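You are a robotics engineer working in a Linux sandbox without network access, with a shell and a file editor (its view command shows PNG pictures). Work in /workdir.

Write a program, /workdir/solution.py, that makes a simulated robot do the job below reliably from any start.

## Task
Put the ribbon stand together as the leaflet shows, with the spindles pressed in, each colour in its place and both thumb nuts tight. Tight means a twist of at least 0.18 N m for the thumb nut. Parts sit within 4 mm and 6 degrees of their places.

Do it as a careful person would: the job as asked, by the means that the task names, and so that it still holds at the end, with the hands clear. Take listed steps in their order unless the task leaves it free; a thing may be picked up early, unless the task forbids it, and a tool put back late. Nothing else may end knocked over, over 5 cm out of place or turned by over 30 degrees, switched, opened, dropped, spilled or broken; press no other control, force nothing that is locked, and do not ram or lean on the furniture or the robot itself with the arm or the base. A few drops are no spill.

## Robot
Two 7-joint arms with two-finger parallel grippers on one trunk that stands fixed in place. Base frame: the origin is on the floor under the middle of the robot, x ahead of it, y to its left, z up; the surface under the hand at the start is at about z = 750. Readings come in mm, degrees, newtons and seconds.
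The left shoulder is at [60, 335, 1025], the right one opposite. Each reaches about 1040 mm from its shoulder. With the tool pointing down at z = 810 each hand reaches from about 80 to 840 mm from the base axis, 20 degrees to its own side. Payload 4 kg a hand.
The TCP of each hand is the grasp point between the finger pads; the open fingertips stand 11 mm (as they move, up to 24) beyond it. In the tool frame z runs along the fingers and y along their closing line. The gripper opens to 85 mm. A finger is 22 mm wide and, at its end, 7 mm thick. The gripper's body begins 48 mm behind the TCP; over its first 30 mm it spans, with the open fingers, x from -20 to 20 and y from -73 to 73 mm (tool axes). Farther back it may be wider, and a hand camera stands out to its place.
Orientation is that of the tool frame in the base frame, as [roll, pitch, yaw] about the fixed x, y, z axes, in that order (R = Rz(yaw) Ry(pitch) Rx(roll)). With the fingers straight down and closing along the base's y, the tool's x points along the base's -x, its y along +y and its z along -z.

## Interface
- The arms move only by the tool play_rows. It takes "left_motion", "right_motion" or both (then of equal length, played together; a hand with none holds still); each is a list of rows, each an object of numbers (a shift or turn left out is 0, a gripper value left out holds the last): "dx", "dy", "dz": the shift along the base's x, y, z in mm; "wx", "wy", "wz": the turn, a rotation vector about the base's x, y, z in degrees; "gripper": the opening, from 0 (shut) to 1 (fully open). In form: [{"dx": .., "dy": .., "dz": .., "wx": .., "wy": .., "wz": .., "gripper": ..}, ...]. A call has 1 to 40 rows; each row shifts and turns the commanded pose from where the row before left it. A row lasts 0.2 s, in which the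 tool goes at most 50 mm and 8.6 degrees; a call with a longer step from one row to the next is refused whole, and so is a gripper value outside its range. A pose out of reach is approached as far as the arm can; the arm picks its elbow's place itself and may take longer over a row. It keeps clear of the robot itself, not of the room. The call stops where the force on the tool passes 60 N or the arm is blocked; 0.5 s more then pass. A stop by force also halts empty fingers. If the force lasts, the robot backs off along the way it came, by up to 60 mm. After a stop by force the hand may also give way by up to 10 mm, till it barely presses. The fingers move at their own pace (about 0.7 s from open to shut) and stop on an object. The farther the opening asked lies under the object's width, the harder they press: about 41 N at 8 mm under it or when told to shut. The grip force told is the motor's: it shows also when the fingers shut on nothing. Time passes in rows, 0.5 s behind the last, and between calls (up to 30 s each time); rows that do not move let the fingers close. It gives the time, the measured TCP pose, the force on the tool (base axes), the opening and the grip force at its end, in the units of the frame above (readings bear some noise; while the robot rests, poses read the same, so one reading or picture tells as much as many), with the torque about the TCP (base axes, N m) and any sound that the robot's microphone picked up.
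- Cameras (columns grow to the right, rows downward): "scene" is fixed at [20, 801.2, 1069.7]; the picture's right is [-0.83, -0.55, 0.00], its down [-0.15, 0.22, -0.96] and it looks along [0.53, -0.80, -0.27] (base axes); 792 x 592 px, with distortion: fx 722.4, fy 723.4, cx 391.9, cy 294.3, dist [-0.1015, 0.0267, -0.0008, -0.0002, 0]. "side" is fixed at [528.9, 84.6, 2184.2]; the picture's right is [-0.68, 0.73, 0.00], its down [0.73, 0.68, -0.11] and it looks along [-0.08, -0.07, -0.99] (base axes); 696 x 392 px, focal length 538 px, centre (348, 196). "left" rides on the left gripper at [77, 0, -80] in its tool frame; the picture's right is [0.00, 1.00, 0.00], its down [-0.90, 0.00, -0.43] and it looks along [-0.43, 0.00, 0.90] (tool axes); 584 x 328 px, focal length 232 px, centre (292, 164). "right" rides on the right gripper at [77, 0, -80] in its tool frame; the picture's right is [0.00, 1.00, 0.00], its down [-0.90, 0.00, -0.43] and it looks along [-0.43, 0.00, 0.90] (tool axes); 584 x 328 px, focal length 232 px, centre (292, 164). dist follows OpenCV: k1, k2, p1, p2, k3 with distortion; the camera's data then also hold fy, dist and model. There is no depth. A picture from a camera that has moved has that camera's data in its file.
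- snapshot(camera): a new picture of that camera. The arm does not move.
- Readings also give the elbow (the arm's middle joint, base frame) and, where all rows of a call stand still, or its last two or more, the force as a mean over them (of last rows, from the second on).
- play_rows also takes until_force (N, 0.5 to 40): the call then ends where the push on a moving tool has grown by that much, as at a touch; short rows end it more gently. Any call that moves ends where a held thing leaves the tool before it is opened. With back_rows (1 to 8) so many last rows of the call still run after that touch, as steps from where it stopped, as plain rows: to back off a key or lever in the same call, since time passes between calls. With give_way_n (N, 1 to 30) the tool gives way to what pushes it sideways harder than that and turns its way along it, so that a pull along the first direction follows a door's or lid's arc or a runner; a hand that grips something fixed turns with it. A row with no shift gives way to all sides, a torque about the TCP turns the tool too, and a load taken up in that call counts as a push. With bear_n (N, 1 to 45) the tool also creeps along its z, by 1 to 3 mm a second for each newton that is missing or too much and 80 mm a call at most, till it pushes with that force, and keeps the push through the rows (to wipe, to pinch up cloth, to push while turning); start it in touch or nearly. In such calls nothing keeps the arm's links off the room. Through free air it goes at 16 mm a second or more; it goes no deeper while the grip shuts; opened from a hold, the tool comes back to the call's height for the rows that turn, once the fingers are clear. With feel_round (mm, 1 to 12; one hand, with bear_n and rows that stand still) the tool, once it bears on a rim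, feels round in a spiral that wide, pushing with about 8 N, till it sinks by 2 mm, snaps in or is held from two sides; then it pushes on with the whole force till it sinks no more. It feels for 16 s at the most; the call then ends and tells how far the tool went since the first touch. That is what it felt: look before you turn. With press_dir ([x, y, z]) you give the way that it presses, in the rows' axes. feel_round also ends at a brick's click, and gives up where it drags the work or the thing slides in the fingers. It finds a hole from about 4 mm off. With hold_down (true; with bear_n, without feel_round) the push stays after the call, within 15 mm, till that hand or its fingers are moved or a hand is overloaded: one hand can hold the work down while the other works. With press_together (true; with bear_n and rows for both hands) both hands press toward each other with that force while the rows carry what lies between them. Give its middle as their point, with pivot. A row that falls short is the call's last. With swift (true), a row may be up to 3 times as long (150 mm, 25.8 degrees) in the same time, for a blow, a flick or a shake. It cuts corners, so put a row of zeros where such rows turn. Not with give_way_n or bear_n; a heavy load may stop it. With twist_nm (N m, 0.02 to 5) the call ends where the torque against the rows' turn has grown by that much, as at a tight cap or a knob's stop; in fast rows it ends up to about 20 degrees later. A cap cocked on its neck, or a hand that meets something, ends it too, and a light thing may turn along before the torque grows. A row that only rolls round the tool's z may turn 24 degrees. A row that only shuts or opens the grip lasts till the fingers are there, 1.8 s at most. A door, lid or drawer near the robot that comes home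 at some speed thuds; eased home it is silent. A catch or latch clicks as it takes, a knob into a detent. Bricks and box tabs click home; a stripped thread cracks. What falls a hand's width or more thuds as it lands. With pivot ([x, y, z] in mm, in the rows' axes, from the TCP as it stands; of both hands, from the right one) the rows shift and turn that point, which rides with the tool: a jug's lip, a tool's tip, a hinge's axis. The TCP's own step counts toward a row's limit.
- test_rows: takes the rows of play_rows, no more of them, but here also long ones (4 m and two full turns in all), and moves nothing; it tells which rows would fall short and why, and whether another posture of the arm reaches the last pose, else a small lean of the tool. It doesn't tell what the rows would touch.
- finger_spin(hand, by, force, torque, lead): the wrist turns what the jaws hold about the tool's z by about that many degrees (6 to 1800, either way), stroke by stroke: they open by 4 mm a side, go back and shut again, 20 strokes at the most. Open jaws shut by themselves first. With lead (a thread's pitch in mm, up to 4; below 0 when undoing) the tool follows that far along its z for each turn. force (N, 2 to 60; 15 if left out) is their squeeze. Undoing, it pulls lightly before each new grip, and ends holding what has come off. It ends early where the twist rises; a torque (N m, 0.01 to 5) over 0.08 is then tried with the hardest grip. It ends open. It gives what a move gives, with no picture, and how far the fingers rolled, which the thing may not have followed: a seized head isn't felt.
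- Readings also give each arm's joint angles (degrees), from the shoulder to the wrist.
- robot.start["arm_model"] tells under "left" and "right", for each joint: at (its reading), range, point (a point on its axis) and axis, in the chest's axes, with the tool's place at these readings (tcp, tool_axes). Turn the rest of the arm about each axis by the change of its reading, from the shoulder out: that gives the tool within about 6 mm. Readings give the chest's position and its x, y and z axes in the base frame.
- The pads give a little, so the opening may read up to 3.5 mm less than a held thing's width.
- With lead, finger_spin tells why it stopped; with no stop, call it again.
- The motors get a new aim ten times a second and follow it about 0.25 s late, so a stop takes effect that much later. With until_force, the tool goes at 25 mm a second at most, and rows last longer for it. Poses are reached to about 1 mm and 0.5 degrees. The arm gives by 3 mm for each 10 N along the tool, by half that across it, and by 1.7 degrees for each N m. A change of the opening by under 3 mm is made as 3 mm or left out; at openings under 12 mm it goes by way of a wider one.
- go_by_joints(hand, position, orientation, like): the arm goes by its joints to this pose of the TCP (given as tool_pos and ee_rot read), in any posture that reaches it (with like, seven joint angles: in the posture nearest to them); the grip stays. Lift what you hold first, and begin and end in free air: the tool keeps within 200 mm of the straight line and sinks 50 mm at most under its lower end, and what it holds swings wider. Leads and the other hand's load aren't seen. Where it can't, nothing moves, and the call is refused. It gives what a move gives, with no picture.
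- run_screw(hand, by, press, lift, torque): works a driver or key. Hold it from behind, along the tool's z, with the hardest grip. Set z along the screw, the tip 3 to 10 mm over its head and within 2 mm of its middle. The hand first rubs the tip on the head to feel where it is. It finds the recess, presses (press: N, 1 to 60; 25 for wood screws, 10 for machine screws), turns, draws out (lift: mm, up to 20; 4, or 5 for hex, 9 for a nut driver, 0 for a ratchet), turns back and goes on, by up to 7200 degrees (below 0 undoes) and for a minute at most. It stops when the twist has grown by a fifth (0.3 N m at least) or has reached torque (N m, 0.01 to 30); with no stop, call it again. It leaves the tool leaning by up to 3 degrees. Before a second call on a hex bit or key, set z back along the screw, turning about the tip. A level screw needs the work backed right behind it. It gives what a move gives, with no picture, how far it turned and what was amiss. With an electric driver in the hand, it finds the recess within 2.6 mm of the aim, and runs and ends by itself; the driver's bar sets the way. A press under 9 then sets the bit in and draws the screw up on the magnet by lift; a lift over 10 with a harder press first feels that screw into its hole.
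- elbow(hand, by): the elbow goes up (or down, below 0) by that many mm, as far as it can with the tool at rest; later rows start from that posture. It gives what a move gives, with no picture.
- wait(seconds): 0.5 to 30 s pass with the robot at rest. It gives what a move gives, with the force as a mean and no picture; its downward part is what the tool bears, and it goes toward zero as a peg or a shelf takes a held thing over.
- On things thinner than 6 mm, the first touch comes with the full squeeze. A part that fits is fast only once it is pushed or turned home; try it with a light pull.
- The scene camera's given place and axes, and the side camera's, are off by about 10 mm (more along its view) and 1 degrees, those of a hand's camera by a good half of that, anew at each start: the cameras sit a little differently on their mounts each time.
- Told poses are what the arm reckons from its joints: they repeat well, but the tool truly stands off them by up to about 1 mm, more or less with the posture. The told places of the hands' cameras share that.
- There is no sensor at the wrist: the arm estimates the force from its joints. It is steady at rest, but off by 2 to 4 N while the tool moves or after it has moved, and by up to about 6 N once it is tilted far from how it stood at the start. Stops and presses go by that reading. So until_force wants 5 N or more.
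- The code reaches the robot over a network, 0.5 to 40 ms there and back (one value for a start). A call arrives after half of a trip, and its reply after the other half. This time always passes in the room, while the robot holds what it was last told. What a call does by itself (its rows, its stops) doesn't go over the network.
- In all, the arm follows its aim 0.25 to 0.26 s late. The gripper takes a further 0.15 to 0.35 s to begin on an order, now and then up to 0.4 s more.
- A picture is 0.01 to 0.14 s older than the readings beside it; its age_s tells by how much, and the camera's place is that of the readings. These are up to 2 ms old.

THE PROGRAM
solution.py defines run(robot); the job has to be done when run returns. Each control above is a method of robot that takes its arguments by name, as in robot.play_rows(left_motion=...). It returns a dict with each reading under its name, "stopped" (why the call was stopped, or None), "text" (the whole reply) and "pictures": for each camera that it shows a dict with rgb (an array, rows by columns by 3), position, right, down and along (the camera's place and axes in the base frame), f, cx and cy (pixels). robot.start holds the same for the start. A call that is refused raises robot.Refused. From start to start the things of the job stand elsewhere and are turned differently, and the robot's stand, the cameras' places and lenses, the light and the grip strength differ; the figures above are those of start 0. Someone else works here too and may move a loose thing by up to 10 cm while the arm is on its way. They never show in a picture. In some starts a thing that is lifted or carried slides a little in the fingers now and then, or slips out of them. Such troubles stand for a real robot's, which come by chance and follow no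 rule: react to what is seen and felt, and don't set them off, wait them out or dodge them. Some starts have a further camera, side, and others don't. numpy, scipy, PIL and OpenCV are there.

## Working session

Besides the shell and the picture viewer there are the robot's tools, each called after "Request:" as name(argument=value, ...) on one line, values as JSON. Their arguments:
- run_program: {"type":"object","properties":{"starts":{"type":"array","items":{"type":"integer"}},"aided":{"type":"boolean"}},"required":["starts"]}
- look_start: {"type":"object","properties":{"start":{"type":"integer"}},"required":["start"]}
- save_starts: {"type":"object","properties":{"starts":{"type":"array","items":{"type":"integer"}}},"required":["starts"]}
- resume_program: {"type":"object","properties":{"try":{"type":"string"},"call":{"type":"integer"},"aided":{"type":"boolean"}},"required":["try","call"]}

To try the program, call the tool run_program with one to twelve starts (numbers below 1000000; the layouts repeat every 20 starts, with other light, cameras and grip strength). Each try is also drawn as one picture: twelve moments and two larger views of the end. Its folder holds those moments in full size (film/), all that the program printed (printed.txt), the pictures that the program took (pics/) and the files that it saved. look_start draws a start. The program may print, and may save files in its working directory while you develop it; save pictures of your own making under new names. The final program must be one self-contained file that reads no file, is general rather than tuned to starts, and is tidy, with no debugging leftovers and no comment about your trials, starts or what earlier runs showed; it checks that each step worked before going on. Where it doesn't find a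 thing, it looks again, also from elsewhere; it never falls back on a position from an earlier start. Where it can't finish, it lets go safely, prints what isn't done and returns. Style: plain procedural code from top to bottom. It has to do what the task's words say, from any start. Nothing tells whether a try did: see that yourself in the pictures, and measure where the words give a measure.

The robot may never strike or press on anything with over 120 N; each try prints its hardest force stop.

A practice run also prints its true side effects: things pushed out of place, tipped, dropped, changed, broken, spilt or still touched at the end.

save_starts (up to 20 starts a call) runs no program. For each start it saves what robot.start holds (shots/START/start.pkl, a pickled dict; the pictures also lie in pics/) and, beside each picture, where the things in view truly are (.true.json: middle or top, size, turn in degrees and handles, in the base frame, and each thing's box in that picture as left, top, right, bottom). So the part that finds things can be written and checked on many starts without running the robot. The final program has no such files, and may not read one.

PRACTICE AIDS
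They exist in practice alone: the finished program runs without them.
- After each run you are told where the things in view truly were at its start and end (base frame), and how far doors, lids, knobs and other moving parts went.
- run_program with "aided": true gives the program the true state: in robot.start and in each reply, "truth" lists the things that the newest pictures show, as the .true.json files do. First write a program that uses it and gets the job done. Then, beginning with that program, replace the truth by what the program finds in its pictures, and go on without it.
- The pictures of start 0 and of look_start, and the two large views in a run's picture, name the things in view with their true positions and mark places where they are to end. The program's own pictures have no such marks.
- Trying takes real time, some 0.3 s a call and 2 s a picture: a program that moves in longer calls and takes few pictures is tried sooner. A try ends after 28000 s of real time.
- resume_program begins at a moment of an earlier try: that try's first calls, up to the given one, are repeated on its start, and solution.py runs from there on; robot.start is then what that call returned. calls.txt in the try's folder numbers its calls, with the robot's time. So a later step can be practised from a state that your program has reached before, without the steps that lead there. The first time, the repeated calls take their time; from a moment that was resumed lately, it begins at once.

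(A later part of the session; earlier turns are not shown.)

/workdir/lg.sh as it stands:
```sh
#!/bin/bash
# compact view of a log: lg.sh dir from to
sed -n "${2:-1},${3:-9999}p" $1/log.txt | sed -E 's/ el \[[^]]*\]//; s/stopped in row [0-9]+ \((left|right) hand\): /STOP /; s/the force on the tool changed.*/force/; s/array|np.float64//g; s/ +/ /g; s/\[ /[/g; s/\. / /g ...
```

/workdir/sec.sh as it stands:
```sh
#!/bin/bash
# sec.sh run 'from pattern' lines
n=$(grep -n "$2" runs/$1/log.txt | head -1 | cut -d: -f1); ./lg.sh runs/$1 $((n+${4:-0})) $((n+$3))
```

```bash
cd /workdir && W=170 ./sec.sh 024_start157 'TAKE white' 34 | grep -v look_round; echo; W=170 ./sec.sh 024_start155 'PLAN pink' 22;  echo; W=170 ./sec.sh 024_start159 'PLAN guide' 24 | grep -v look_round
```

```text
 184.8 TAKE white held
 186.2 move l [512.1 459.7 968.4 -16.5 0 -0 ] err [0.7 0 -58 0.1 0.1 -0.1] F [0.1, -0.9, -0.2] o 4.0 STOP the held thing left the tool; the commanded pose is now the meas
 189.3 move l [583.4 182.1 948.4 -48.3 0 0 ] err [-0.2 -0 0.7 -0 -0 0 ] F [-1.0, 0.8, 0.8] o 0.0 
 190.1 move l [583.3 182.1 948.7 -48.3 -0 0 ] err [-0.2 -0.1 0.5 -0 -0 0 ] F [-0.9, 0.8, 0.8] o 0.0 
 190.1 PLACE white lost True
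 190.1 SEARCH white
 192.4 move l [437.7 402 950 -29.6 15 0 ] err [-0.4 -0 0.1 -0.3 0 0.1] F [-1.1, -1.6, 0.8] o 85.2 
 194.4 move l [526.6 558.5 950 -29.6 15 0 ] err [0.1 0 0.5 0.1 0.1 0 ] F [-1.3, -0.3, -1.2] o 85.2 
 197.7 move l [414 473.4 950 60.4 15 0 ] err [-0.3 -0.3 0.4 0.1 0 0.1] F [0.7, -0.2, -0.9] o 85.2 
 199.7 move l [570.5 384.4 950 60.4 15 0 ] err [-0.4 -0 0 0.1 -0 0 ] F [-1.4, -0.6, -0.2] o 85.2 
 199.7 PLAN white {'hand': 'left', 'offset': 0, 'lean': 0, 'room': 16, 'take': ([511.2, 461.4, 802.6, 47.7, 0 , 0 ]), 'rise': (0.0), 'cost': (1.248979697864592), 'goal': 
 202.8 move l [510.9 465.3 934 47.7 0 0 ] err [-0.3 -0.4 0.5 -0.2 -0.2 -0.3] F [-0.5, -0.2, 0.5] o 85.2 
 202.8 look 33 l take
 202.8 spot white True [510.9 461.2 754 ] q0.93 q0.93 n66 
 204.2 move l [510.9 461.2 929 47.7 0 0 ] err [0.1 -0.7 0.5 -0.2 0.3 -0.1] F [-0.4, -0.7, 0.3] o 72.4 
 206.0 move l [510.9 461.2 838 47.7 0 0 ] err [0.2 -0.1 0.1 -0.1 -0 0 ] F [0.1, 0.0, 0.6] o 72.4 
 206.0 look 34 l take
 206.0 spot white True [511.1 461.7 754 ] q0.73 q0.73 n66 
 207.0 move l [511.1 461.7 832 47.7 0 0 ] err [-0.5 -0.2 -0.2 -0.1 -0 0 ] F [-0.7, 0.5, 0.7] o 72.4 
 208.9 move l [511.1 461.7 802.6 47.7 0 0 ] err [0.1 -0.2 0.2 -0.1 -0 0 ] F [0.0, -1.0, 1.0] o 72.4 8 
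 210.8 fingers l 0 -> 54.8 Tz 0.11 
 212.1 move l [511.1 461.7 824.6 47.7 0 0 ] err [0 0.3 0.4 -0.1 0.1 -0.1] F [0.0, -0.3, -0.4] o 54.8 
 212.1 TAKE white held
 214.1 move l [511.1 461.8 968.2 47.6 0 -0 ] err [-0.3 0.3 0.7 -0 0.1 -0.1] F [0.0, 0.5, 0.8] o 54.8 
 217.2 move l [583.4 182.1 948.2 47.7 0.1 0 ] err [0.2 0 0.2 -0 -0.1 -0 ] F [-0.9, -0.1, 1.0] o 54.8 
 217.2 look 35 l line_up
 217.2 inhand white True shift [-0.1 -0.4 0 ] tilt 0.1 q0.79 n48 
 217.2 stand True [564.3 100.3 750 ] -0.17 q0.78 n272 
 218.4 move l [582.9 182 948.3 47.7 0.1 0 ] err [0.8 0.1 -0.1 -0 -0.1 -0 ] F [-0.9, -0.1, 1.1] o 54.8 
 219.9 move l [582.9 182 929.2 47.7 0.1 0 ] err [0.1 -0.4 -0.2 -0 -0 -0 ] F [-0.8, 0.9, 1.1] o 54.8 9 
 224.8 move l [582.9 182 830.6 47.7 0.1 0 ] err [0.1 0.1 -0.1 -0 -0.1 -0 ] F [-1.3, -0.3, 0.0] o 54.8 7 

 359.0 PLAN pink {'hand': 'left', 'offset': 0, 'lean': 0, 'room': 16, 'take': ([485.5, 407.4, 781.6, -22.3, 0 , 0 ]), 'rise': (0.0), 'cost': (0.2443912653975618), 'goal':
 362.7 move r [400 -430 944 -45 0 0.] err [-0.3 0.6 -0.2 0 -0 0.5] F [-0.3, -0.8, -0.6] o 85.2 
 365.4 move l [487.7 405.6 934 -22.3 0 0 ] err [0.9 0.8 0.4 -0.2 -0.1 -0.1] F [0.4, -1.2, -0.3] o 85.2 
 365.4 look 51 l take
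 365.4 spot pink True [485.5 407.5 754 ] q0.91 q0.91 n120 
 366.4 move l [485.5 407.5 929 -22.3 0 0 ] err [0 0.7 0.5 -0.2 -0.1 -0.1] F [1.2, -1.3, 1.3] o 71.9 
 368.2 move l [485.5 407.5 817 -22.3 0 0 ] err [0.1 0.3 -0.3 -0.1 0 0.1] F [0.3, -1.0, -0.2] o 71.9 
 368.2 look 52 l take
 368.2 spot pink True [484.2 341 754 ] q0.78 q0.78 n120 
 368.2 TAKE pink loose
 368.2 PLAN pink {'hand': 'left', 'offset': 0, 'lean': 0, 'room': 16, 'take': ([484.2, 341 , 781.6, -31.2, 0 , 0 ]), 'rise': (0.0), 'cost': (0.18537799617218764), 'goal':
 370.9 move l [485.5 407.6 927 -22.4 0 0 ] err [-0.3 0.4 0 0.1 0.1 0.1] F [-0.7, -0.3, -1.3] o 71.9 
 372.2 move l [486.1 338.9 934 -31.2 0 0 ] err [0.3 0.3 -0.4 -0 0.2 0.1] F [0.9, -0.8, -0.5] o 84.9 
 372.2 look 53 l take
 372.2 spot pink True [483.7 323.5 754 ] q0.89 q0.89 n120 
 372.2 TAKE pink loose
 372.2 PLAN pink {'hand': 'left', 'offset': 0, 'lean': 0, 'room': 16, 'take': ([483.7, 323.5, 781.6, -33.6, 0 , 0 ]), 'rise': (0.0), 'cost': (0.169571711600558), 'goal': 
 374.2 move l [485.5 321.3 934 -33.6 0 0 ] err [-0 0.5 0.5 0.2 0.2 0 ] F [0.5, -0.3, 0.8] o 84.9 
 374.2 look 54 l take
 374.2 spot pink True [483.5 323.3 754 ] q0.90 q0.90 n120 
 375.6 move l [483.5 323.3 929 -33.6 0 0 ] err [0.1 0.1 -0.2 0.2 0.2 0 ] F [1.0, -0.3, 2.0] o 71.9 
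 377.5 move l [483.5 323.3 817 -33.6 0 0 ] err [0.5 -0.1 -0.4 0.1 -0 -0.1] F [-0.3, -1.3, 1.6] o 71.9 
 377.5 look 55 l take

 455.3 PLAN guide {'hand': 'right', 'offset': -41, 'lean': 8, 'room': 16, 'take': ([635.8, -202.3, 807 , 89.9, 8 , 0 ]), 'rise': (0.0), 'cost': (7.6724194824029315), 'goa
 458.8 move l [400 430 944 45 0 0.] err [0.3 -0.2 -0.2 -0.3 -0.1 -0.1] F [-1.8, 1.1, -0.3] o 85.2 
 463.1 move r [637.6 -181.3 934 89.9 8 0 ] err [0.6 -0.9 0.3 0.1 0.1 -0 ] F [-1.3, 0.1, -0.9] o 44.3 
 463.1 look 67 r take
 463.1 spot guide True [636.1 -165.1 754 ] q0.71 q0.71 n252 
 464.1 move r [636 -202.1 929 89.8 8 0 ] err [-0.2 -1.2 0.1 0 0.2 0 ] F [0.0, -0.7, -0.7] o 24.5 
 465.8 move r [636 -202.1 836 89.8 8 0 ] err [0.5 -0.3 -0.1 0.1 0.1 0.1] F [-1.1, -1.7, -2.0] o 24.5 
 465.8 look 68 r take
 465.8 spot guide True [636.3 -164.1 754 ] q0.64 q0.64 n157 
 466.7 move r [636.1 -201.2 830 89.8 8 0 ] err [-0.3 0 -0.1 0 0.1 0.1] F [-1.2, -2.9, -0.4] o 24.5 
 468.4 move r [636.1 -201.2 807 89.8 8 0 ] err [0.2 -0.2 -0.5 -0 -0.3 -0.1] F [-1.5, 0.2, -0.6] o 24.5 8 
 469.6 fingers r 0 -> 8.1 Tz 0.12 
 470.7 move r [636.1 -201.2 829 89.8 8 0 ] err [0.4 -0.1 0.7 0.1 -0.3 -0.1] F [-0.1, -1.0, 0.6] o 0.0 STOP the held thing left the tool; the commanded pose is now the mea
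 470.7 TAKE guide lost
 470.7 SEARCH guide
 472.2 move r [636.5 -201.3 927 89.9 7.7 -0.1] err [-0.2 0 0.3 -0.1 -0.1 -0 ] F [-2.8, -3.9, -1.6] o 0.0 
 476.1 move r [563 -228.4 950 -28.5 15 0 ] err [0.3 0.1 -0.7 -0.1 -0.1 0.1] F [-1.3, 1.2, 0.1] o 85.2 
 478.0 move r [648.8 -70.2 950 -28.5 15 0 ] err [-0.8 0.2 -0.1 -0.1 -0.1 0.1] F [-0.8, -0.9, 0.4] o 85.2 
 481.3 move r [542.8 -151.9 950 61.5 15 0 ] err [0.1 -0.2 -0.1 0.1 0.2 0 ] F [-1.3, -1.2, -0.5] o 85.2 
 483.3 move r [701 -237.7 950 61.5 15 0 ] err [-0.2 0 -0.3 0.1 0 0.1] F [-2.0, -2.6, 0.6] o 85.2 
 483.3 PLAN guide {'hand': 'right', 'offset': -41, 'lean': 8, 'room': 16, 'take': ([635.5, -203.2, 807 , 89.5, 8 , 0 ]), 'rise': (0.0), 'cost': (7.670098756262287), 'goal
```

```bash
cd /workdir; for r in 020_start131 020_start133 020_start136 016_start72 016_start73 017_start111 017_start113; do echo == $r; grep -E "TWISTS" runs/$r/log.txt | sed -E 's/ +/ /g' | cut -c1-120; done
```

```text
== 020_start131
 616.8 TWISTS [0.11, 0.06, 0.21, 0.01, 0.25, 0.16, -0.15, 0.18, -0.04, 0.15, 0.21] 0.105 42.0
 820.2 TWISTS [0.25, 0.3, 0.02, 0.08, 0.15, 0.13, 0.18, 0.28, 0.41, 0.05, 0.13] 0.18 25.7
 834.7 TWISTS [0.21, 0.25, 0.15, 0.21, 0.11, 0.05, 0.33, 0.24, 0.13, 0.19, 0.07] 0.176 26.0
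 848.2 TWISTS [0.26, 0.47, 0.28, 0.29, 0.04, 0.11, 0.22, 0.26, 0.12, -0.04, 0.05] 0.187 25.2
 862.1 TWISTS [0.03, 0.24, 0.33, 0.2, -0.02, 0.16, 0.19, 0.05, 0.07, -0.05, 0.19] 0.126 25.7
 876.0 TWISTS [0.27, 0.14, 0.25, 0.34, 0.16, 0.07, 0.17, 0.19, 0.16, 0.18, 0.11] 0.185 26.0
 890.5 TWISTS [0.16, 0.41, 0.45, 0.21, 0.47, 0.38, 0.11, 0.39, 0.48, 0.38, 0.22] 0.333 25.7
 903.8 TWISTS [0.32, 0.22, 0.26, 0.4, 0.48, 0.36, 0.21, 0.36, 0.39, 0.11, 0.04] 0.286 25.7
 917.9 TWISTS [0.29, 0.43, 0.17, 0.45, 0.51, 0.17, 0.23, 0.16, 0.31, 0.41, 0.46] 0.326 25.7
 931.9 TWISTS [0.44, 0.43, 0.26, 0.41, 0.46, 0.33, 0.22, 0.34, 0.46, 0.29, 0.38] 0.365 26.0
 945.0 TWISTS [0.54, 0.44, 0.32, 0.48, 0.53, 0.39, 0.3, 0.12, 0.47, 0.19, 0.15] 0.357 26.0
== 020_start133
 604.5 TWISTS [0.14, -0.04, 0.06, 0.16, -0.03, 0.05, -0.06, 0.04, 0.12, 0.07, -0.05, 0.13] 0.049 41.9
 784.8 TWISTS [0.17, 0.16, 0.18, 0.19, -0.08, 0.15, 0.22, 0.1, 0.06, -0.05, 0.21, -0.03] 0.107 25.6
 799.9 TWISTS [0.18, -0.07, -0.04, 0.1, 0.17, 0.18, 0.07, 0.02, 0.1, -0.15, 0.09, 0.32] 0.081 24.8
 815.2 TWISTS [0.1, 0.14, 0.2, 0.45, 0.22, 0.02, -0.08, 0.03, 0.13, -0.02, 0.08, 0.2] 0.122 25.2
 829.5 TWISTS [0.3, 0.21, 0.08, 0.33, 0.04, 0.14, -0.14, -0.01, 0.18, 0.3, 0.18, 0.16] 0.148 25.2
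 843.8 TWISTS [0.01, 0.2, 0.19, 0.18, 0.1, 0.15, 0.32, 0.32, 0.23, 0.23, 0.14, 0.35] 0.202 25.2
 858.2 TWISTS [0.25, 0.19, 0.24, 0.01, 0.17, 0.12, 0.26, 0.12, 0.12, 0.02, -0.03, 0.16] 0.136 25.2
 872.0 TWISTS [0.09, 0.15, 0.06, 0.15, 0.17, 0.1, 0.16, 0.1, 0.25, 0.35, 0.37, 0.19] 0.178 25.2
 886.3 TWISTS [0.25, 0.36, 0.25, 0.03, 0.3, 0.27, 0.15, 0.12, 0.22, 0.19, 0.04, 0.17] 0.196 25.2
 900.4 TWISTS [0.04, 0.12, -0.07, 0.15, 0.07, 0.04, 0.08, -0.1, 0.04, 0.1, 0.12, 0.14] 0.061 25.2
 914.1 TWISTS [0.12, 0.14, 0.11, 0.01, 0.04, 0.18, 0.23, -0.12, 0.23, 0.06, 0.18, 0.11] 0.108 25.2
 928.0 TWISTS [0.17, 0.16, 0.16, 0.16, 0.09, -0.05, 0.08, 0.19, 0.21, 0.33, 0.24, 0.03] 0.148 25.2
 942.0 TWISTS [-0.06, -0.07, 0.04, -0.14, 0.04, 0.22, 0.2, 0.15, 0.3, 0.16, 0.11, 0.09] 0.087 25.2
 956.0 TWISTS [0.05, 0.14, 0.28, 0.1, 0.03, 0.0, 0.13, 0.24, 0.23, 0.07, 0.26, 0.13] 0.138 25.2
 969.8 TWISTS [0.1, 0.12, 0.08, 0.18, 0.13, 0.29, 0.28, 0.12, -0.01, 0.21, 0.56, 0.35] 0.201 25.6
 984.3 TWISTS [0.45, 0.2, 0.14, 0.45, 0.35, 0.52, 0.41, 0.39, 0.43, 0.33, 0.12, 0.31] 0.342 25.6
== 020_start136
 814.5 TWISTS [0.03, 0.0, -0.14, -0.05, 0.14, -0.33, -0.08, 0.0, -0.11, 0.04, -0.07, -0.17, -0.03, -0.03, -0.09, -0.09, 
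 975.2 TWISTS [-0.07, -0.13, -0.09, 0.09, -0.15, 0.02, -0.07, 0.15, 0.09, -0.03, -0.13, -0.17, -0.11, -0.13, -0.08, -0.2
 996.8 TWISTS [-0.09, -0.11, -0.14, -0.04, -0.06, -0.01, 0.0, -0.03, -0.11, 0.02, -0.1, -0.04, 0.02, -0.3, 0.03, -0.16, 
 1020.0 TWISTS [0.07, -0.12, -0.09, -0.03, -0.09, 0.04, 0.03, -0.13, 0.1, 0.16, 0.22, 0.3, 0.22, 0.04, -0.11, 0.03, 0.26
 1043.2 TWISTS [0.37, 0.32, 0.11, 0.19, 0.25, 0.21, 0.44, 0.12, 0.29, 0.23, 0.22, 0.06, 0.28, 0.31, 0.11, 0.09, 0.12, 0.
 1064.6 TWISTS [0.32, 0.43, 0.32, 0.15, 0.33, 0.36, 0.26, 0.28, 0.18, 0.27, 0.19, 0.11, 0.1, 0.27, 0.24, 0.02, 0.23, 0.2
== 016_start72
== 016_start73
== 017_start111
 617.3 TWISTS [-0.06, 0.02, 0.12, 0.02, -0.03, 0.0, 0.05, -0.21, 0.02, 0.41, 0.04] 0.035 42.0
 807.7 TWISTS [0.09, 0.05, 0.12, 0.07, 0.18, 0.15, 0.12, 0.14, 0.05, -0.01, 0.1] 0.096 25.3
 821.4 TWISTS [0.08, -0.05, 0.03, 0.01, -0.01, 0.25, 0.37, 0.17, 0.19, 0.06, -0.06] 0.095 25.5
 834.4 TWISTS [-0.05, 0.08, 0.05, -0.02, -0.05, 0.09, 0.14, 0.07, 0.09, 0.18, -0.01] 0.052 26.0
 848.4 TWISTS [0.08, 0.01, 0.03, 0.11, 0.09, 0.27, 0.04, 0.08, 0.21, 0.06, 0.01] 0.09 25.3
 863.3 TWISTS [0.02, -0.08, 0.09, 0.17, -0.01, 0.16, 0.04, 0.18, 0.0, 0.02, 0.02] 0.055 25.5
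 879.3 TWISTS [0.09, 0.17, 0.11, 0.31, 0.54, 0.45, 0.29, 0.21, 0.01, 0.22, 0.45] 0.259 25.5
 894.0 TWISTS [0.21, 0.4, 0.25, 0.33, -0.04, 0.37, 0.43, 0.09, 0.18, 0.42, 0.54] 0.289 25.5
 907.9 TWISTS [0.04, 0.22, 0.17, 0.23, 0.22, 0.31, 0.52, 0.44, 0.25, 0.35, 0.57] 0.302 25.5
 920.9 TWISTS [0.18, 0.19, 0.58, 0.3, 0.22, 0.35, 0.45, 0.26, -0.02, -0.06, 0.5] 0.268 25.5
 934.0 TWISTS [0.32, 0.26, 0.7, 0.27, 0.16, 0.27, 0.54, 0.6, 0.33, 0.09, 0.42] 0.36 25.5
== 017_start113
 590.5 TWISTS [-0.01, -0.13, -0.01, 0.12, 0.06, -0.15, 0.13, 0.16, 0.0, 0.24, 0.14, 0.16] 0.059 42.0
 767.9 TWISTS [-0.12, -0.02, 0.04, -0.05, 0.13, 0.08, 0.25, 0.14, 0.04, 0.23, 0.06, 0.22] 0.083 25.2
 782.8 TWISTS [-0.12, -0.15, -0.03, 0.08, -0.05, -0.06, 0.1, 0.18, 0.17, 0.03, 0.1, 0.03] 0.023 24.8
 797.7 TWISTS [-0.08, -0.09, -0.05, 0.2, 0.16, -0.01, 0.02, 0.19, 0.01, 0.23, 0.24, 0.25] 0.089 25.2
 812.2 TWISTS [-0.1, -0.04, 0.05, 0.08, -0.07, 0.15, 0.21, 0.22, 0.23, 0.37, 0.19, 0.08] 0.114 25.2
 826.1 TWISTS [-0.17, 0.0, 0.0, 0.11, -0.01, 0.09, 0.14, 0.11, 0.14, 0.16, 0.23, 0.12] 0.077 25.2
 840.6 TWISTS [-0.08, -0.08, -0.12, -0.13, 0.08, 0.22, 0.14, 0.06, 0.19, 0.0, 0.16, 0.18] 0.052 25.2
 855.2 TWISTS [0.08, 0.0, -0.01, -0.08, 0.15, 0.0, 0.27, 0.07, 0.28, 0.18, 0.28, 0.22] 0.12 25.2
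 869.5 TWISTS [0.1, -0.1, -0.02, 0.1, 0.1, 0.14, 0.02, 0.05, 0.17, 0.23, 0.08, 0.22] 0.091 25.2
 883.4 TWISTS [-0.04, -0.12, 0.03, -0.1, -0.01, 0.02, 0.02, 0.18, 0.2, 0.14, 0.2, 0.35] 0.072 25.2
 897.7 TWISTS [0.17, 0.01, 0.02, -0.01, 0.11, 0.14, 0.03, 0.13, 0.06, 0.12, 0.05, 0.03] 0.072 25.2
 911.9 TWISTS [0.04, 0.05, 0.19, 0.07, -0.13, 0.14, 0.12, 0.1, 0.35, 0.12, 0.19, 0.26] 0.125 25.2
 926.0 TWISTS [0.02, 0.08, 0.21, 0.22, 0.22, 0.26, 0.56, 0.6, 0.41, 0.28, 0.45, 0.55] 0.322 25.6
 940.0 TWISTS [0.37, -0.14, 0.15, 0.4, 0.41, 0.27, 0.45, 0.78, 0.34, 0.37, 0.54, 0.66] 0.383 25.6
```

```bash
cd /workdir && ls && wc -l src/*.py && cat build.sh && diff -r src src_024 && echo same
```

```text
build.sh
cal0.pkl
col.pkl
core.py
core_old.py
drops.py
e1.py
e2.py
e3.py
e4.py
e5.py
e6.py
e7.py
e8.py
e9.py
ed.py
exp_drop.py
exp_long.py
exp_mishap.py
lg.sh
lib0.py
lib1.py
lying.pkl
mont.py
mot.py
off.py
ov.sh
p1.py
p2.py
p3.py
ph1.pkl
ph1.txt
ph2.pkl
ph2.txt
pics
runs
searches.py
sec.sh
shots
solution.py
src
src_015
src_017
src_019
src_020
src_021
src_023
src_024
start0
sv.py
t1.py
t10.py
t11.py
t12.py
t13.py
t14.py
t15.py
t16.py
t17.py
t18.py
t19.py
t2.py
t20.py
t21.py
t22.py
t23.py
t24.py
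t25.py
t26.py
t27.py
t28.py
t29.py
t3.py
t30.py
t31.py
t32.py
t33.py
t34.py
t35.py
t36.py
t37.py
t38.py
t39.py
t4.py
t40.py
t41.py
t42.py
t43.py
t44.py
t5.py
t50.py
t51.py
t52.py
t53.py
t54.py
t55.py
t56.py
t57.py
t58.py
t59.py
t6.py
t60.py
t61.py
t62.py
t63.py
t64.py
t65.py
t66.py
t67.py
t68.py
t69.py
t7.py
t70.py
t71.py
t72.py
t73.py
t8.py
t80.py
t81.py
t82.py
t83.py
t84.py
t85.py
t86.py
t87.py
t9.py
t90.py
t91.py
t92.py
t93.py
t94.py
t95.py
t96.py
tilted.pkl
tr.py
v
vz.py
  180 src/a_geom.py
  370 src/b_vision.py
  255 src/c_find.py
  178 src/d_move.py
  169 src/e_plan.py
  474 src/f_job.py
   71 src/z_dev.py
 1697 total
#!/bin/bash
cd /workdir; cat src/[a-y]_*.py > core.py
if [ "$1" = dev ]; then cat core.py src/z_dev.py > solution.py; fi
if [ "$1" = final ]; then cp core.py solution.py; fi
same
```

```bash
cd /workdir && cat src/f_job.py
```

```text
# ---------------------------------------------------------------- the job

def list_parts():
    """Enters the stand and, in the leaflet's order, each part with its seat on the stand."""
    seats = [(f'spindle {i + 1}', 'spindle', (SPINDLE_X, y, SPINDLE_FOOT)) for i, y in enumerate(SPINDLE_YS)]
    for level, (stack, y) in itertools.product(range(4), zip(STACKS, SPINDLE_YS)):
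        below = sum(SPOOL_HEIGHTS[colour] for colour in stack[:level])
        seats += [(colour, colour, (SPINDLE_X, y, COLLAR_TOP + below)) for colour in stack[level:level + 1]]
    seats += [('guide', 'guide', (GUIDE_X, 0, BASE_TOP)), ('bar', 'bar', (SPINDLE_X, 0, POST_TOP))]
    seats += [(f'nut {i + 1}', 'nut', (SPINDLE_X, y, STUD_TOP - 4)) for i, y in enumerate(POST_YS)]
    things.clear()
    things['stand'] = dict(name='stand', kind='stand', state='lost')
    for name, kind, seat in seats:
        things[name] = dict(name=name, kind=kind, seat=np.array(seat, float), state='lost', failures=[], turned=0,
                            fast=kind not in ('spindle', 'nut'))
    return list(things.values())[1:]


def take_readings(robot):
    """Notes where the hands and their cameras are at the start."""
    state.update(robot=robot, reading=robot.start, working=None)
    for hand in HANDS:
        arm = robot.start['arm_model'][hand]
        state['aim'][hand] = np.array([0, 0, 0, math.copysign(180, arm['at'][6] * arm['axis'][6][2]), 0, 0])
        pose = state['aim'][hand] = measured(hand)
        picture, tool = robot.start['pictures'][hand], tool_axes(pose)
        axes = Rotation.from_matrix(np.array([picture['right'], picture['down'], picture['along']]).T).as_matrix()
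        state['mount'][hand] = (picture['position'] - pose[:3]) @ tool, tool.T @ axes


def survey():
    """Looks over the table, calibrates both hand cameras on the spools, and finds the stand and the parts."""
    views, spools, regions = {}, {}, {}
    for hand, y in zip(HANDS, (320, -200)):
        plain_posture(hand, np.array([540, y, 1020, 0, 25, 0.]))
        views[hand] = [look(hand)]
        find_spools(views[hand], WORKSPACE, spools)
    places = np.array([spool['at'] for spool in spools.values()]).reshape(-1, 3)
    for hand, side in zip(HANDS, (1, -1)):
        own = places[side * (places[:, 1] - places[:, 1].mean()) > 0] if len(places) > 5 else []
        if not len(own):
            return False
        middle, state['working'] = np.median(own, 0), None
        views[hand] += look_round(hand, middle + [20, 0, 20], [(-65, 25), (0, 0), (65, 25)], 930)
        if calibrate(hand, views[hand]) > .6:
            views[hand] = look_round(hand, middle + [20, 0, 20], [(75, 10), (30, 25), (-30, 0), (-75, 20)], 930)
            if calibrate(hand, views[hand]) > 1:
                return False
        views[hand] += look_round(hand, middle + [120, 0, 40], [(40, 30), (-40, 30)], 945)
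        regions[hand] = (middle[0] - 120, middle[0] + 220, middle[1] - 190, middle[1] + 190)
    park('left')
    state['survey'], spools = views['left'] + views['right'], {}
    for name in ('stand', 'bar'):
        spot(things[name], state['survey'], WORKSPACE)
    for hand in HANDS:
        find_spools(views[hand], regions[hand], spools)
    for colour, found in spools.items():
        note(things[colour], found)
    for kind in ('guide', 'spindle', 'nut'):
        found = [thing for hand in HANDS for thing in find(kind, views[hand], regions[hand])]
        found.sort(key=lambda thing: -thing['quality'])
        for thing in (thing for thing in things.values() if thing['kind'] == kind):
            if found:
                note(thing, found[0])
                found = [other for other in found if np.linalg.norm(other['at'] - thing['at']) > 22]
    for thing in things.values():
        if thing['state'] == 'lost':
            search(thing)
    state['cups'] = [dict(thing, kind='cup', name='cup') for thing in known_things() if thing['kind'] == 'spindle']
    return things['stand']['state'] != 'lost'


def nearer_hand(point):
    return min(HANDS, key=lambda hand: np.linalg.norm(point - SHOULDERS[hand]))


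def is_clear(finds):
    best = max(finds, key=weight, default=None)
    return bool(best) and best['quality'] > .5 and best['seen'] > 120


def search(thing):
    """Looks for a thing from four sides: about where it was last, then all over the table till a find is clear.

    Returns whether it is found."""
    kind, finds, others = thing['kind'], [], [other['at'] for other in known_things()]
    x, y, _ = np.median(others, 0) if others else (500, 50, 0)
    places = [middle_of(thing)] if 'at' in thing else []
    places += [np.array([x + dx, y + dy, TRAY]) for dx in (60, -90) for dy in (300, -280, 0)]
    thing['searches'] = thing.get('searches', 0) + 1
    spread = (45, 25, 60)[(thing['searches'] - 1) % 3]
    for place in places:
        hand, place, views = nearer_hand(place), np.r_[place[:2], TRAY + 10], []
        for turn, side in ((-spread, -90), (-spread, 90), (spread, 90), (spread, -90)):
            yaw = azimuth(hand, place) + turn
            views += look_round(hand, place + side * about_z(yaw)[:, 1], [(yaw, 15)], 950)
        region = around(place, 280 if is_long(thing) else 170)
        finds += find_again(thing, views) + find(kind, views, region)
        if not is_clear(finds) and 'at' in thing:
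            finds += find_fallen(kind, views, region)
        if is_clear(finds):
            break
    if finds:
        note(thing, max(finds, key=weight))
    return bool(finds)


def take(thing, plan):
    """Picks a thing up, looking at it twice on the way down. Leaves it held, or else loose or lost."""
    hand, width, (yaw, lean) = plan['hand'], GRIPS[thing['kind']][0], plan['take'][3:5]
    middle, top, guard = middle_of(thing), bottom_and_top(thing)[1], {} if is_upright(thing) else {'until_force': 12}
    if not travel(hand, viewpoint(hand, middle, CLEAR + 35, yaw, np.clip(lean, 0, 34)), width=width + plan['room'] + 20):
        thing['failures'].append((hand, plan['take']))
        return
    views = []
    for near in (False, True):
        views = [look(hand)] + views * (not is_upright(thing))
        if not spot(thing, views, around(middle, 260 if is_long(thing) else 160)):
            thing['failures'].append((hand, plan['take']))
            return
        pose = raised(grip_pose(thing, plan['offset'], square_yaw(thing, yaw), plan['lean']), plan['rise'])
        if np.abs(pose - plan['take']).max() > 6:
            return
        if near:
            move(hand, [at_least(pose, top + 36)], width=width + plan['room'])
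            move(hand, [pose], step=5, until_force=8)
        else:
            move(hand, [at_least(pose, CLEAR + 30)], step=22, width=width + plan['room'])
            move(hand, [at_least(pose, top + 42)], step=22, **guard)
    short = measured(hand)[2] - pose[2]
    if 1.5 < short < 5:
        move(hand, [raised(state['aim'][hand], 1)])
    if short < min(5, overlap(thing, pose[4]) - plan['rise'] - 1.5) and np.abs(measured(hand) - pose)[[0, 1, 3]].max() < 3:
        set_fingers(hand, 0)
        if holds(hand, thing):
            now, axis = measured(hand), long_axis(thing)
            tool = tool_axes(now)
            centred = ((thing['at'] - now[:3]) @ tool) * [1, 0, 1]
            squared = Rotation.align_vectors([axis - tool[:, 1] * (axis @ tool[:, 1])], [axis])[0].as_matrix() @ thing['axes']
            thing.update(state='held', hand=hand, grip=(centred, tool.T @ squared), origin=(dict(thing), pose), shifted=False)
            move(hand, [raised(pose, 22)], step=8)
            return
        set_fingers(hand, width + plan['room'])
    thing['failures'].append((hand, plan['take']))
    move(hand, [at_least(state['aim'][hand], CLEAR + 30)], step=20)


def pose_at(goal, near):
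    """The pose, turned like the given one, in which the held thing is where the goal puts it."""
    (offset, axes), tool = goal['grip'], tool_axes(near)
    tool = Rotation.align_vectors([goal['axes'][:, 2]], [tool @ axes[:, 2]])[0].as_matrix() @ tool
    if is_long(goal):
        tool = about_z(wrapped(2 * (heading(goal['axes'][:, 0]) - heading(tool @ axes[:, 0]))) / 2) @ tool
    return pose_of(goal['at'] - tool @ offset, tool, near[3])


def set_down(thing, goal, near):
    """Lays the held thing down at a goal on the table. Leaves it loose, or else still held or lost."""
    hand, pose = thing['hand'], pose_at(dict(goal, grip=thing['grip']), near)
    if abs(pose[4] - near[4]) > 20:  # It has swung too far for the hand to make up for it.
        pose = near
    if travel(hand, raised(pose, 110)) and thing['state'] == 'held':
        laid = lower(hand, raised(pose, 40), 12) < 3 and lower(hand, pose, 7) < 10
        set_fingers(hand, GRIPS[thing['kind']][0] + WIDE_ROOM)
        thing.update(at=goal['at'], axes=goal['axes'], state='loose' if laid else 'lost')
        move(hand, [at_least(state['aim'][hand], CLEAR + 30)], step=20)


def toward_hand(guide, pose):
    """A shift of 1 mm along the seated guide, from its middle toward a hand in this pose."""
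    along = things['stand']['axes'][:, 1]
    return np.r_[along * np.sign(along @ (pose[:3] - seated(guide)['at'])), 0, 0, 0]


def line_up(thing, plan, height):
    """Measures the held thing against the stand in one picture and brings it over its seat, its foot at this height.

    The guide is kept 4 mm short of the nearer channel's end. Returns the pose that seats it so, or None on a mishap."""
    hand = plan['hand']
    if thing['state'] != 'held':
        return None
    view = look(hand)
    if thing['kind'] != 'guide' or thing['shifted']:
        spot_in_hand(thing, view)
    if not spot_stand([view]) and plan['lean'] < STEEP_LEAN:
        return None
    pose = pose_at(seated(thing), plan['leave'])
    if thing['kind'] == 'guide':
        pose -= 4 * toward_hand(thing, pose)
    above = raised(pose, height - thing['seat'][2])
    if np.abs(above - state['aim'][hand])[[0, 1, 3]].max() > 15:
        return None
    move(hand, [at_least(above, state['aim'][hand][2]), at_least(above, min(above[2] + 25, state['aim'][hand][2]))], step=20)
    short = lower(hand, above, 9) if thing['state'] == 'held' else 0
    if short > 3 and is_long(thing):
        thing['shifted'] = True
    elif short > 3:  # It touches too early, so it has slid down in the fingers.
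        slide = short + height - ENTRIES[thing['kind']]
        thing.update(grip=(thing['grip'][0] - slide * tool_axes(above)[2], thing['grip'][1]), shifted=True)
    return pose if thing['state'] == 'held' and np.abs(measured(hand) - above).max() < 3 else None


def lower(hand, pose, force):
    """Goes down to a pose, or till something stays in the way. Returns how far above the pose the hand ends."""
    for _ in range(3):
        before = measured(hand)[2]
        arrived = move(hand, [pose], step=5, until_force=force)
        stopped_at = measured(hand)[2]
        if arrived or abs(stopped_at - before) < 1.5 or stopped_at - pose[2] < 2:
            break
        move(hand, [raised(state['aim'][hand], 3)])
        move(hand, [at_least(pose, stopped_at - 4)], step=2, until_force=force)
        if measured(hand)[2] > stopped_at - 1.5:
            break
    return measured(hand)[2] - pose[2]


def press(hand):
    """Presses down ever harder till something snaps home. Returns whether it did."""
    snaps, height = state['snaps'], measured(hand)[2]
    for force in (26, 32, 38, 44):
        if state['snaps'] == snaps and measured(hand)[2] > height - 12:
            bear(hand, force)
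    return state['snaps'] > snaps


def insert(thing, plan, pose):
    """Lowers the held thing into its seat, feeling for the hole if it lands beside it. Returns whether it is in."""
    hand, kind, snaps = plan['hand'], thing['kind'], state['snaps']
    depth = ENTRIES[kind] - thing['seat'][2]
    goal = raised(pose, 5.5 if kind == 'guide' else plan['drop'] or -.5)
    entered = pose[2] + depth - min(10, max(2.2, depth * .35))
    lower(hand, goal, 7)
    if measured(hand)[2] > entered and thing['state'] == 'held':
        bear(hand, 20 if kind == 'spindle' else 9, feel_round=3 + (kind == 'spindle') + 3 * (plan['lean'] > STEEP_LEAN))
        if kind != 'spindle' and goal[2] + 2 < measured(hand)[2] < entered:
            lower(hand, np.r_[state['aim'][hand][:2], goal[2], state['aim'][hand][3:]], 7)
    if kind == 'bar':
        entered = pose[2] + 5
        if measured(hand)[2] > entered and thing['state'] == 'held':  # One end is on its stud, the other has to find its own.
            bear(hand, 7, turns=[.3] * 6 + [-.3] * 12 + [.3] * 6)
    is_in = measured(hand)[2] <= entered
    if kind == 'spindle' and thing['state'] == 'held' and (is_in or thing['shifted']):
        thing['fast'] = state['snaps'] > snaps or press(hand)
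        is_in = thing['fast'] or not thing['shifted']
    if thing['state'] != 'held' or not is_in:
        thing['shifted'] = True
        return False
    if kind == 'guide':  # With the nearer end against its channel's end, the other one is over its own channel.
        move(hand, [at_least(state['aim'][hand], goal[2]) + 10 * toward_hand(thing, pose)], step=2, trim=0, until_force=9)
    return True


def place(thing, plan):
    """Carries the held thing to its seat and lets go of it there. Leaves it placed, or else still held or lost."""
    hand, entry, lean = plan['hand'], ENTRIES[thing['kind']], pose_at(seated(thing), plan['leave'])[4]
    if abs(lean - plan['lean']) > 15:
        plan['lean'] = lean
    options = seat_options(hand, thing, plan['offset'], plan['lean'])
    if not options:
        set_down(thing, *thing['origin'])
        return
    _, plan['leave'], plan['drop'] = min(options, key=lambda option: option[0] + abs(option[1][3] - plan['leave'][3]) / 150)
    pose = None
    if plan['lean'] > STEEP_LEAN:  # Over the seat, the camera will look past most of the stand.
        spot_stand(look_round(hand, things['stand']['at'] + 20 * UP, [(plan['leave'][3], 15)], 990, width=None))
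    if thing['state'] == 'held' and travel(hand, raised(pose_at(seated(thing), plan['leave']), CLEAR - TABLE - thing['seat'][2])):
        for height in (entry + 12, entry + 4)[thing['kind'] in SPOOL_HEIGHTS:]:
            pose = line_up(thing, plan, height)
            if pose is None:
                break
    if pose is not None and insert(thing, plan, pose):
        set_fingers(hand, GRIPS[thing['kind']][0] + NARROW_ROOM)
        thing.update(seated(thing), state='placed')
    else:
        thing['failures'].append((hand, plan['leave']))
    move(hand, [at_least(state['aim'][hand], CLEAR + 30)], step=20)


def fit_near_seat(thing, views):
    """A copy of the thing, moved from its seat onto the edges in the views. A long one may also have an end up."""
    trial = seated(thing)
    across, along, _ = trial['axes'].T
    if is_long(thing):
        fit([trial], views, [np.r_[along, 0, 0, 0] * 1.3, np.r_[UP, 0, 0, 0] * .8, np.r_[0, 0, 0, across] / 130], 14)
    trial['quality'], trial['seen'] = fit([trial], views, flat_moves(trial), 1)
    return trial


def seen_seated(thing, hand):
    """Looks, from more sides if need be, whether a thing sits on its seat. Leaves it placed, or else loose or lost."""
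    (yaw, lean), views, trial = state['aim'][hand][3:5], [], None
    for yaw in yaw + np.array([0, 45, 90]) * math.copysign(1, azimuth(hand, thing['at']) - yaw):
        thing.update(seated(thing), state='loose')
        point, side = thing['at'] + 20 * UP, about_z(yaw)[:, 1]
        if is_long(thing):  # Only a slanting view shows whether an end is up.
            point -= side * (side @ thing['axes'][:, 0]) * (1000 - thing['at'][2]) / 2
        view = look_round(hand, point, [(yaw, min(lean, 34))], CLEAR + 45)
        views += view * spot_stand(view)
        thing.update(seated(thing), state='lost')
        trial = fit_near_seat(thing, views)
        if looks_right(trial, views, expected=True) and np.linalg.norm(trial['at'] - thing['at']) < 4:
            thing['state'] = 'placed'
            return True
    if looks_right(trial, views, expected=True):
        note(thing, trial)
    return False


def note_turn(nut, angle):
    """Notes that a nut was turned down its stud by this angle, as far as the bar lets it."""
    nut['turned'] += angle
    nut['seat'][2] = max(POST_TOP + 12, nut['seat'][2] - angle / 360)
    nut.update(seated(nut))


def felt_twists(nut, hand, stroke):
    """Makes a stroke step by step, and returns the torque against it about the nut's axis at each step."""
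    twists = []
    for pose in stroke:
        move(hand, [pose], rest=0, trim=0)
        lever = (pose[:3] - nut['at']) / 1000
        twists.append((state['reading'][hand + '_torque'] + np.cross(lever, state['reading'][hand + '_ft_force']))[2])
    return twists


def turn_leaning(nut, hand, lean, first, last):
    """Screws a nut down with a leaning hand, stroke by stroke, till it twists back firmly. Returns whether it did."""
    yaws = np.linspace(first, last, math.ceil((first - last) / 7.5) + 1)
    stroke = [grip_pose(nut, 0, yaw, lean) for yaw in yaws]
    free, twists = np.mean(felt_twists(nut, hand, stroke[1:])), []
    for _ in range(int(3800 / (first - last))):
        stroke = [grip_pose(nut, 0, yaw, lean) for yaw in yaws]
        move(hand, stroke[::-1], rest=0)
        set_fingers(hand, 0)
        if not holds(hand, nut):
            break
        if nut['turned'] > 1700:
            twists += felt_twists(nut, hand, stroke[1:])
        else:
            move(hand, stroke[1:], rest=0, trim=0)
        if not holds(hand, nut):
            break
        pull = (measured(hand) - stroke[-1]) * [1, 1, 0, 0, 0, 0]  # The nut pulls the hand toward its true axis.
        things['stand']['at'] = things['stand']['at'] + (pull - np.clip(pull, -1, 1))[:3] / 2
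        set_fingers(hand, GRIPS['nut'][0] + 10)
        note_turn(nut, first - last)
        if nut['turned'] > 2500 and np.mean(twists[-36:]) - free > .17:
            return True
    return False


def spin_upright(nut, hand):
    """Screws a nut down with an upright hand till it has run down its stud and twists back. Returns whether it did."""
    for _ in range(5):
        state['reading'] = state['robot'].finger_spin(hand=hand, by=900, torque=.25, lead=1, force=25)
        state['aim'][hand][3] = azimuth(hand, nut['at'])
        state['aim'][hand] = measured(hand)
        note_turn(nut, abs(state['reading']['fingers rolled']))
        if state['reading']['stopped']:
            break
    return 'twist' in str(state['reading']['stopped']) and nut['turned'] > 1700


def reach_for(thing, hand, yaw, lean):
    """Brings the open fingers round a thing that sits on the stand. Returns whether they got there."""
    travel(hand, at_least(raised(grip_pose(thing, 0, yaw, lean), 35), CLEAR + 28), width=GRIPS[thing['kind']][0] + WIDE_ROOM)
    if not spot_stand([look(hand)]):
        return False
    pose = grip_pose(thing, 0, yaw, lean)
    move(hand, [at_least(pose, bottom_and_top(thing)[1] + 28)])
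    return lower(hand, pose, 8) < 3


def make_fast(thing):
    """Screws a nut that sits on its stud down tight, or presses a spindle home in its hole. Returns whether it is fast."""
    if thing['kind'] == 'nut':
        ways = choose_strokes(thing)
        if not ways:
            return False
        lean, hand, first, last = ways
        fast = reach_for(thing, hand, first if lean else (first + last) / 2, lean)
        fast = fast and (turn_leaning(thing, hand, lean, first, last) if lean else spin_upright(thing, hand))
    else:
        ways = [(cost, hand, pose[3], lean) for hand, lean in itertools.product(HANDS, (0, 12, 24))
                for cost, pose, _ in seat_options(hand, thing, 0, lean)]
        if not ways:
            return False
        _, hand, yaw, lean = min(ways)
        fast = reach_for(thing, hand, yaw, lean)
        if fast:  # One that snapped home as it fell in makes no second sound, but bears the whole force.
            height = measured(hand)[2]
            set_fingers(hand, 0)
            fast = holds(hand, thing) and (press(hand) or measured(hand)[2] > height - 5)
    set_fingers(hand, GRIPS[thing['kind']][0] + WIDE_ROOM)
    move(hand, [at_least(state['aim'][hand], CLEAR + 40)], step=20)
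    return fast


def move_aside(thing):
    """Lays a loose thing on a bare place of the table, if there is a way. Returns whether there was one."""
    plan = choose_detour(thing, ways_to_take(thing))
    if plan:
        take(thing, plan)
        if thing['state'] == 'held':
            set_down(thing, plan['goal'], plan['leave'])
    return bool(plan)


def make_room(thing):
    """Deals with the nearest part that may be in the way of a thing: an alike one goes first, a spool is moved aside."""
    for other in sorted(known_things(), key=lambda other: np.linalg.norm((middle_of(other) - middle_of(thing))[:2])):
        if other is thing or other['state'] != 'loose' or np.linalg.norm((middle_of(other) - middle_of(thing))[:2]) > 140:
            continue
        if other['kind'] == thing['kind'] and ways_to_take(other):
            for key in ('at', 'axes', 'failures'):
                thing[key], other[key] = other[key], thing[key]
            return True
        if other['kind'] in SPOOL_HEIGHTS and move_aside(other):
            return True
    return False


def fit_part(thing):
    """Brings one part from wherever it is to its seat. Returns whether it is there."""
    plan = None
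    for _ in range(16):
        if thing['state'] == 'lost':
            if not search(thing):
                return False
        elif thing['state'] == 'loose':
            plan = choose_grip(thing, ways_to_take(thing))
            if (not plan or plan['cost'] > FAIR_COST) and move_aside(thing):
                plan = None
            elif plan:
                take(thing, plan)
            elif not make_room(thing):
                thing['state'] = 'lost'
        if thing['state'] == 'held' and plan:
            place(thing, plan)
        elif any(other['state'] == 'held' for other in things.values()):
            return False
        off_seat = np.linalg.norm((thing['at'] - seated(thing)['at'])[:2])
        may_sit = off_seat < dict(placed=15, lost=15, loose=5 * is_upright(thing), held=0)[thing['state']]
        if may_sit and seen_seated(thing, state['working']):
            return True
    return False


def let_go():
    """Sets down what is still held where it was taken, and draws the working hand back."""
    for thing in things.values():
        if thing['state'] == 'held':
            set_down(thing, *thing['origin'])
    if state['working']:
        park(state['working'])


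def run(robot):
    parts = list_parts()
    take_readings(robot)
    try:
        for part in parts if survey() else []:
            if not fit_part(part):
                break
            part['fast'] = part['fast'] or make_fast(part) or make_fast(part)
    except robot.Refused as refusal:
        print('The robot refused a move:', refusal)
    let_go()
    undone = [part['name'] + (' (not fast)' if part['state'] == 'placed' else '') for part in parts
              if part['state'] != 'placed' or not part['fast']]
    print('Not done: ' + ', '.join(undone) if undone else 'The ribbon stand is put together.')
```

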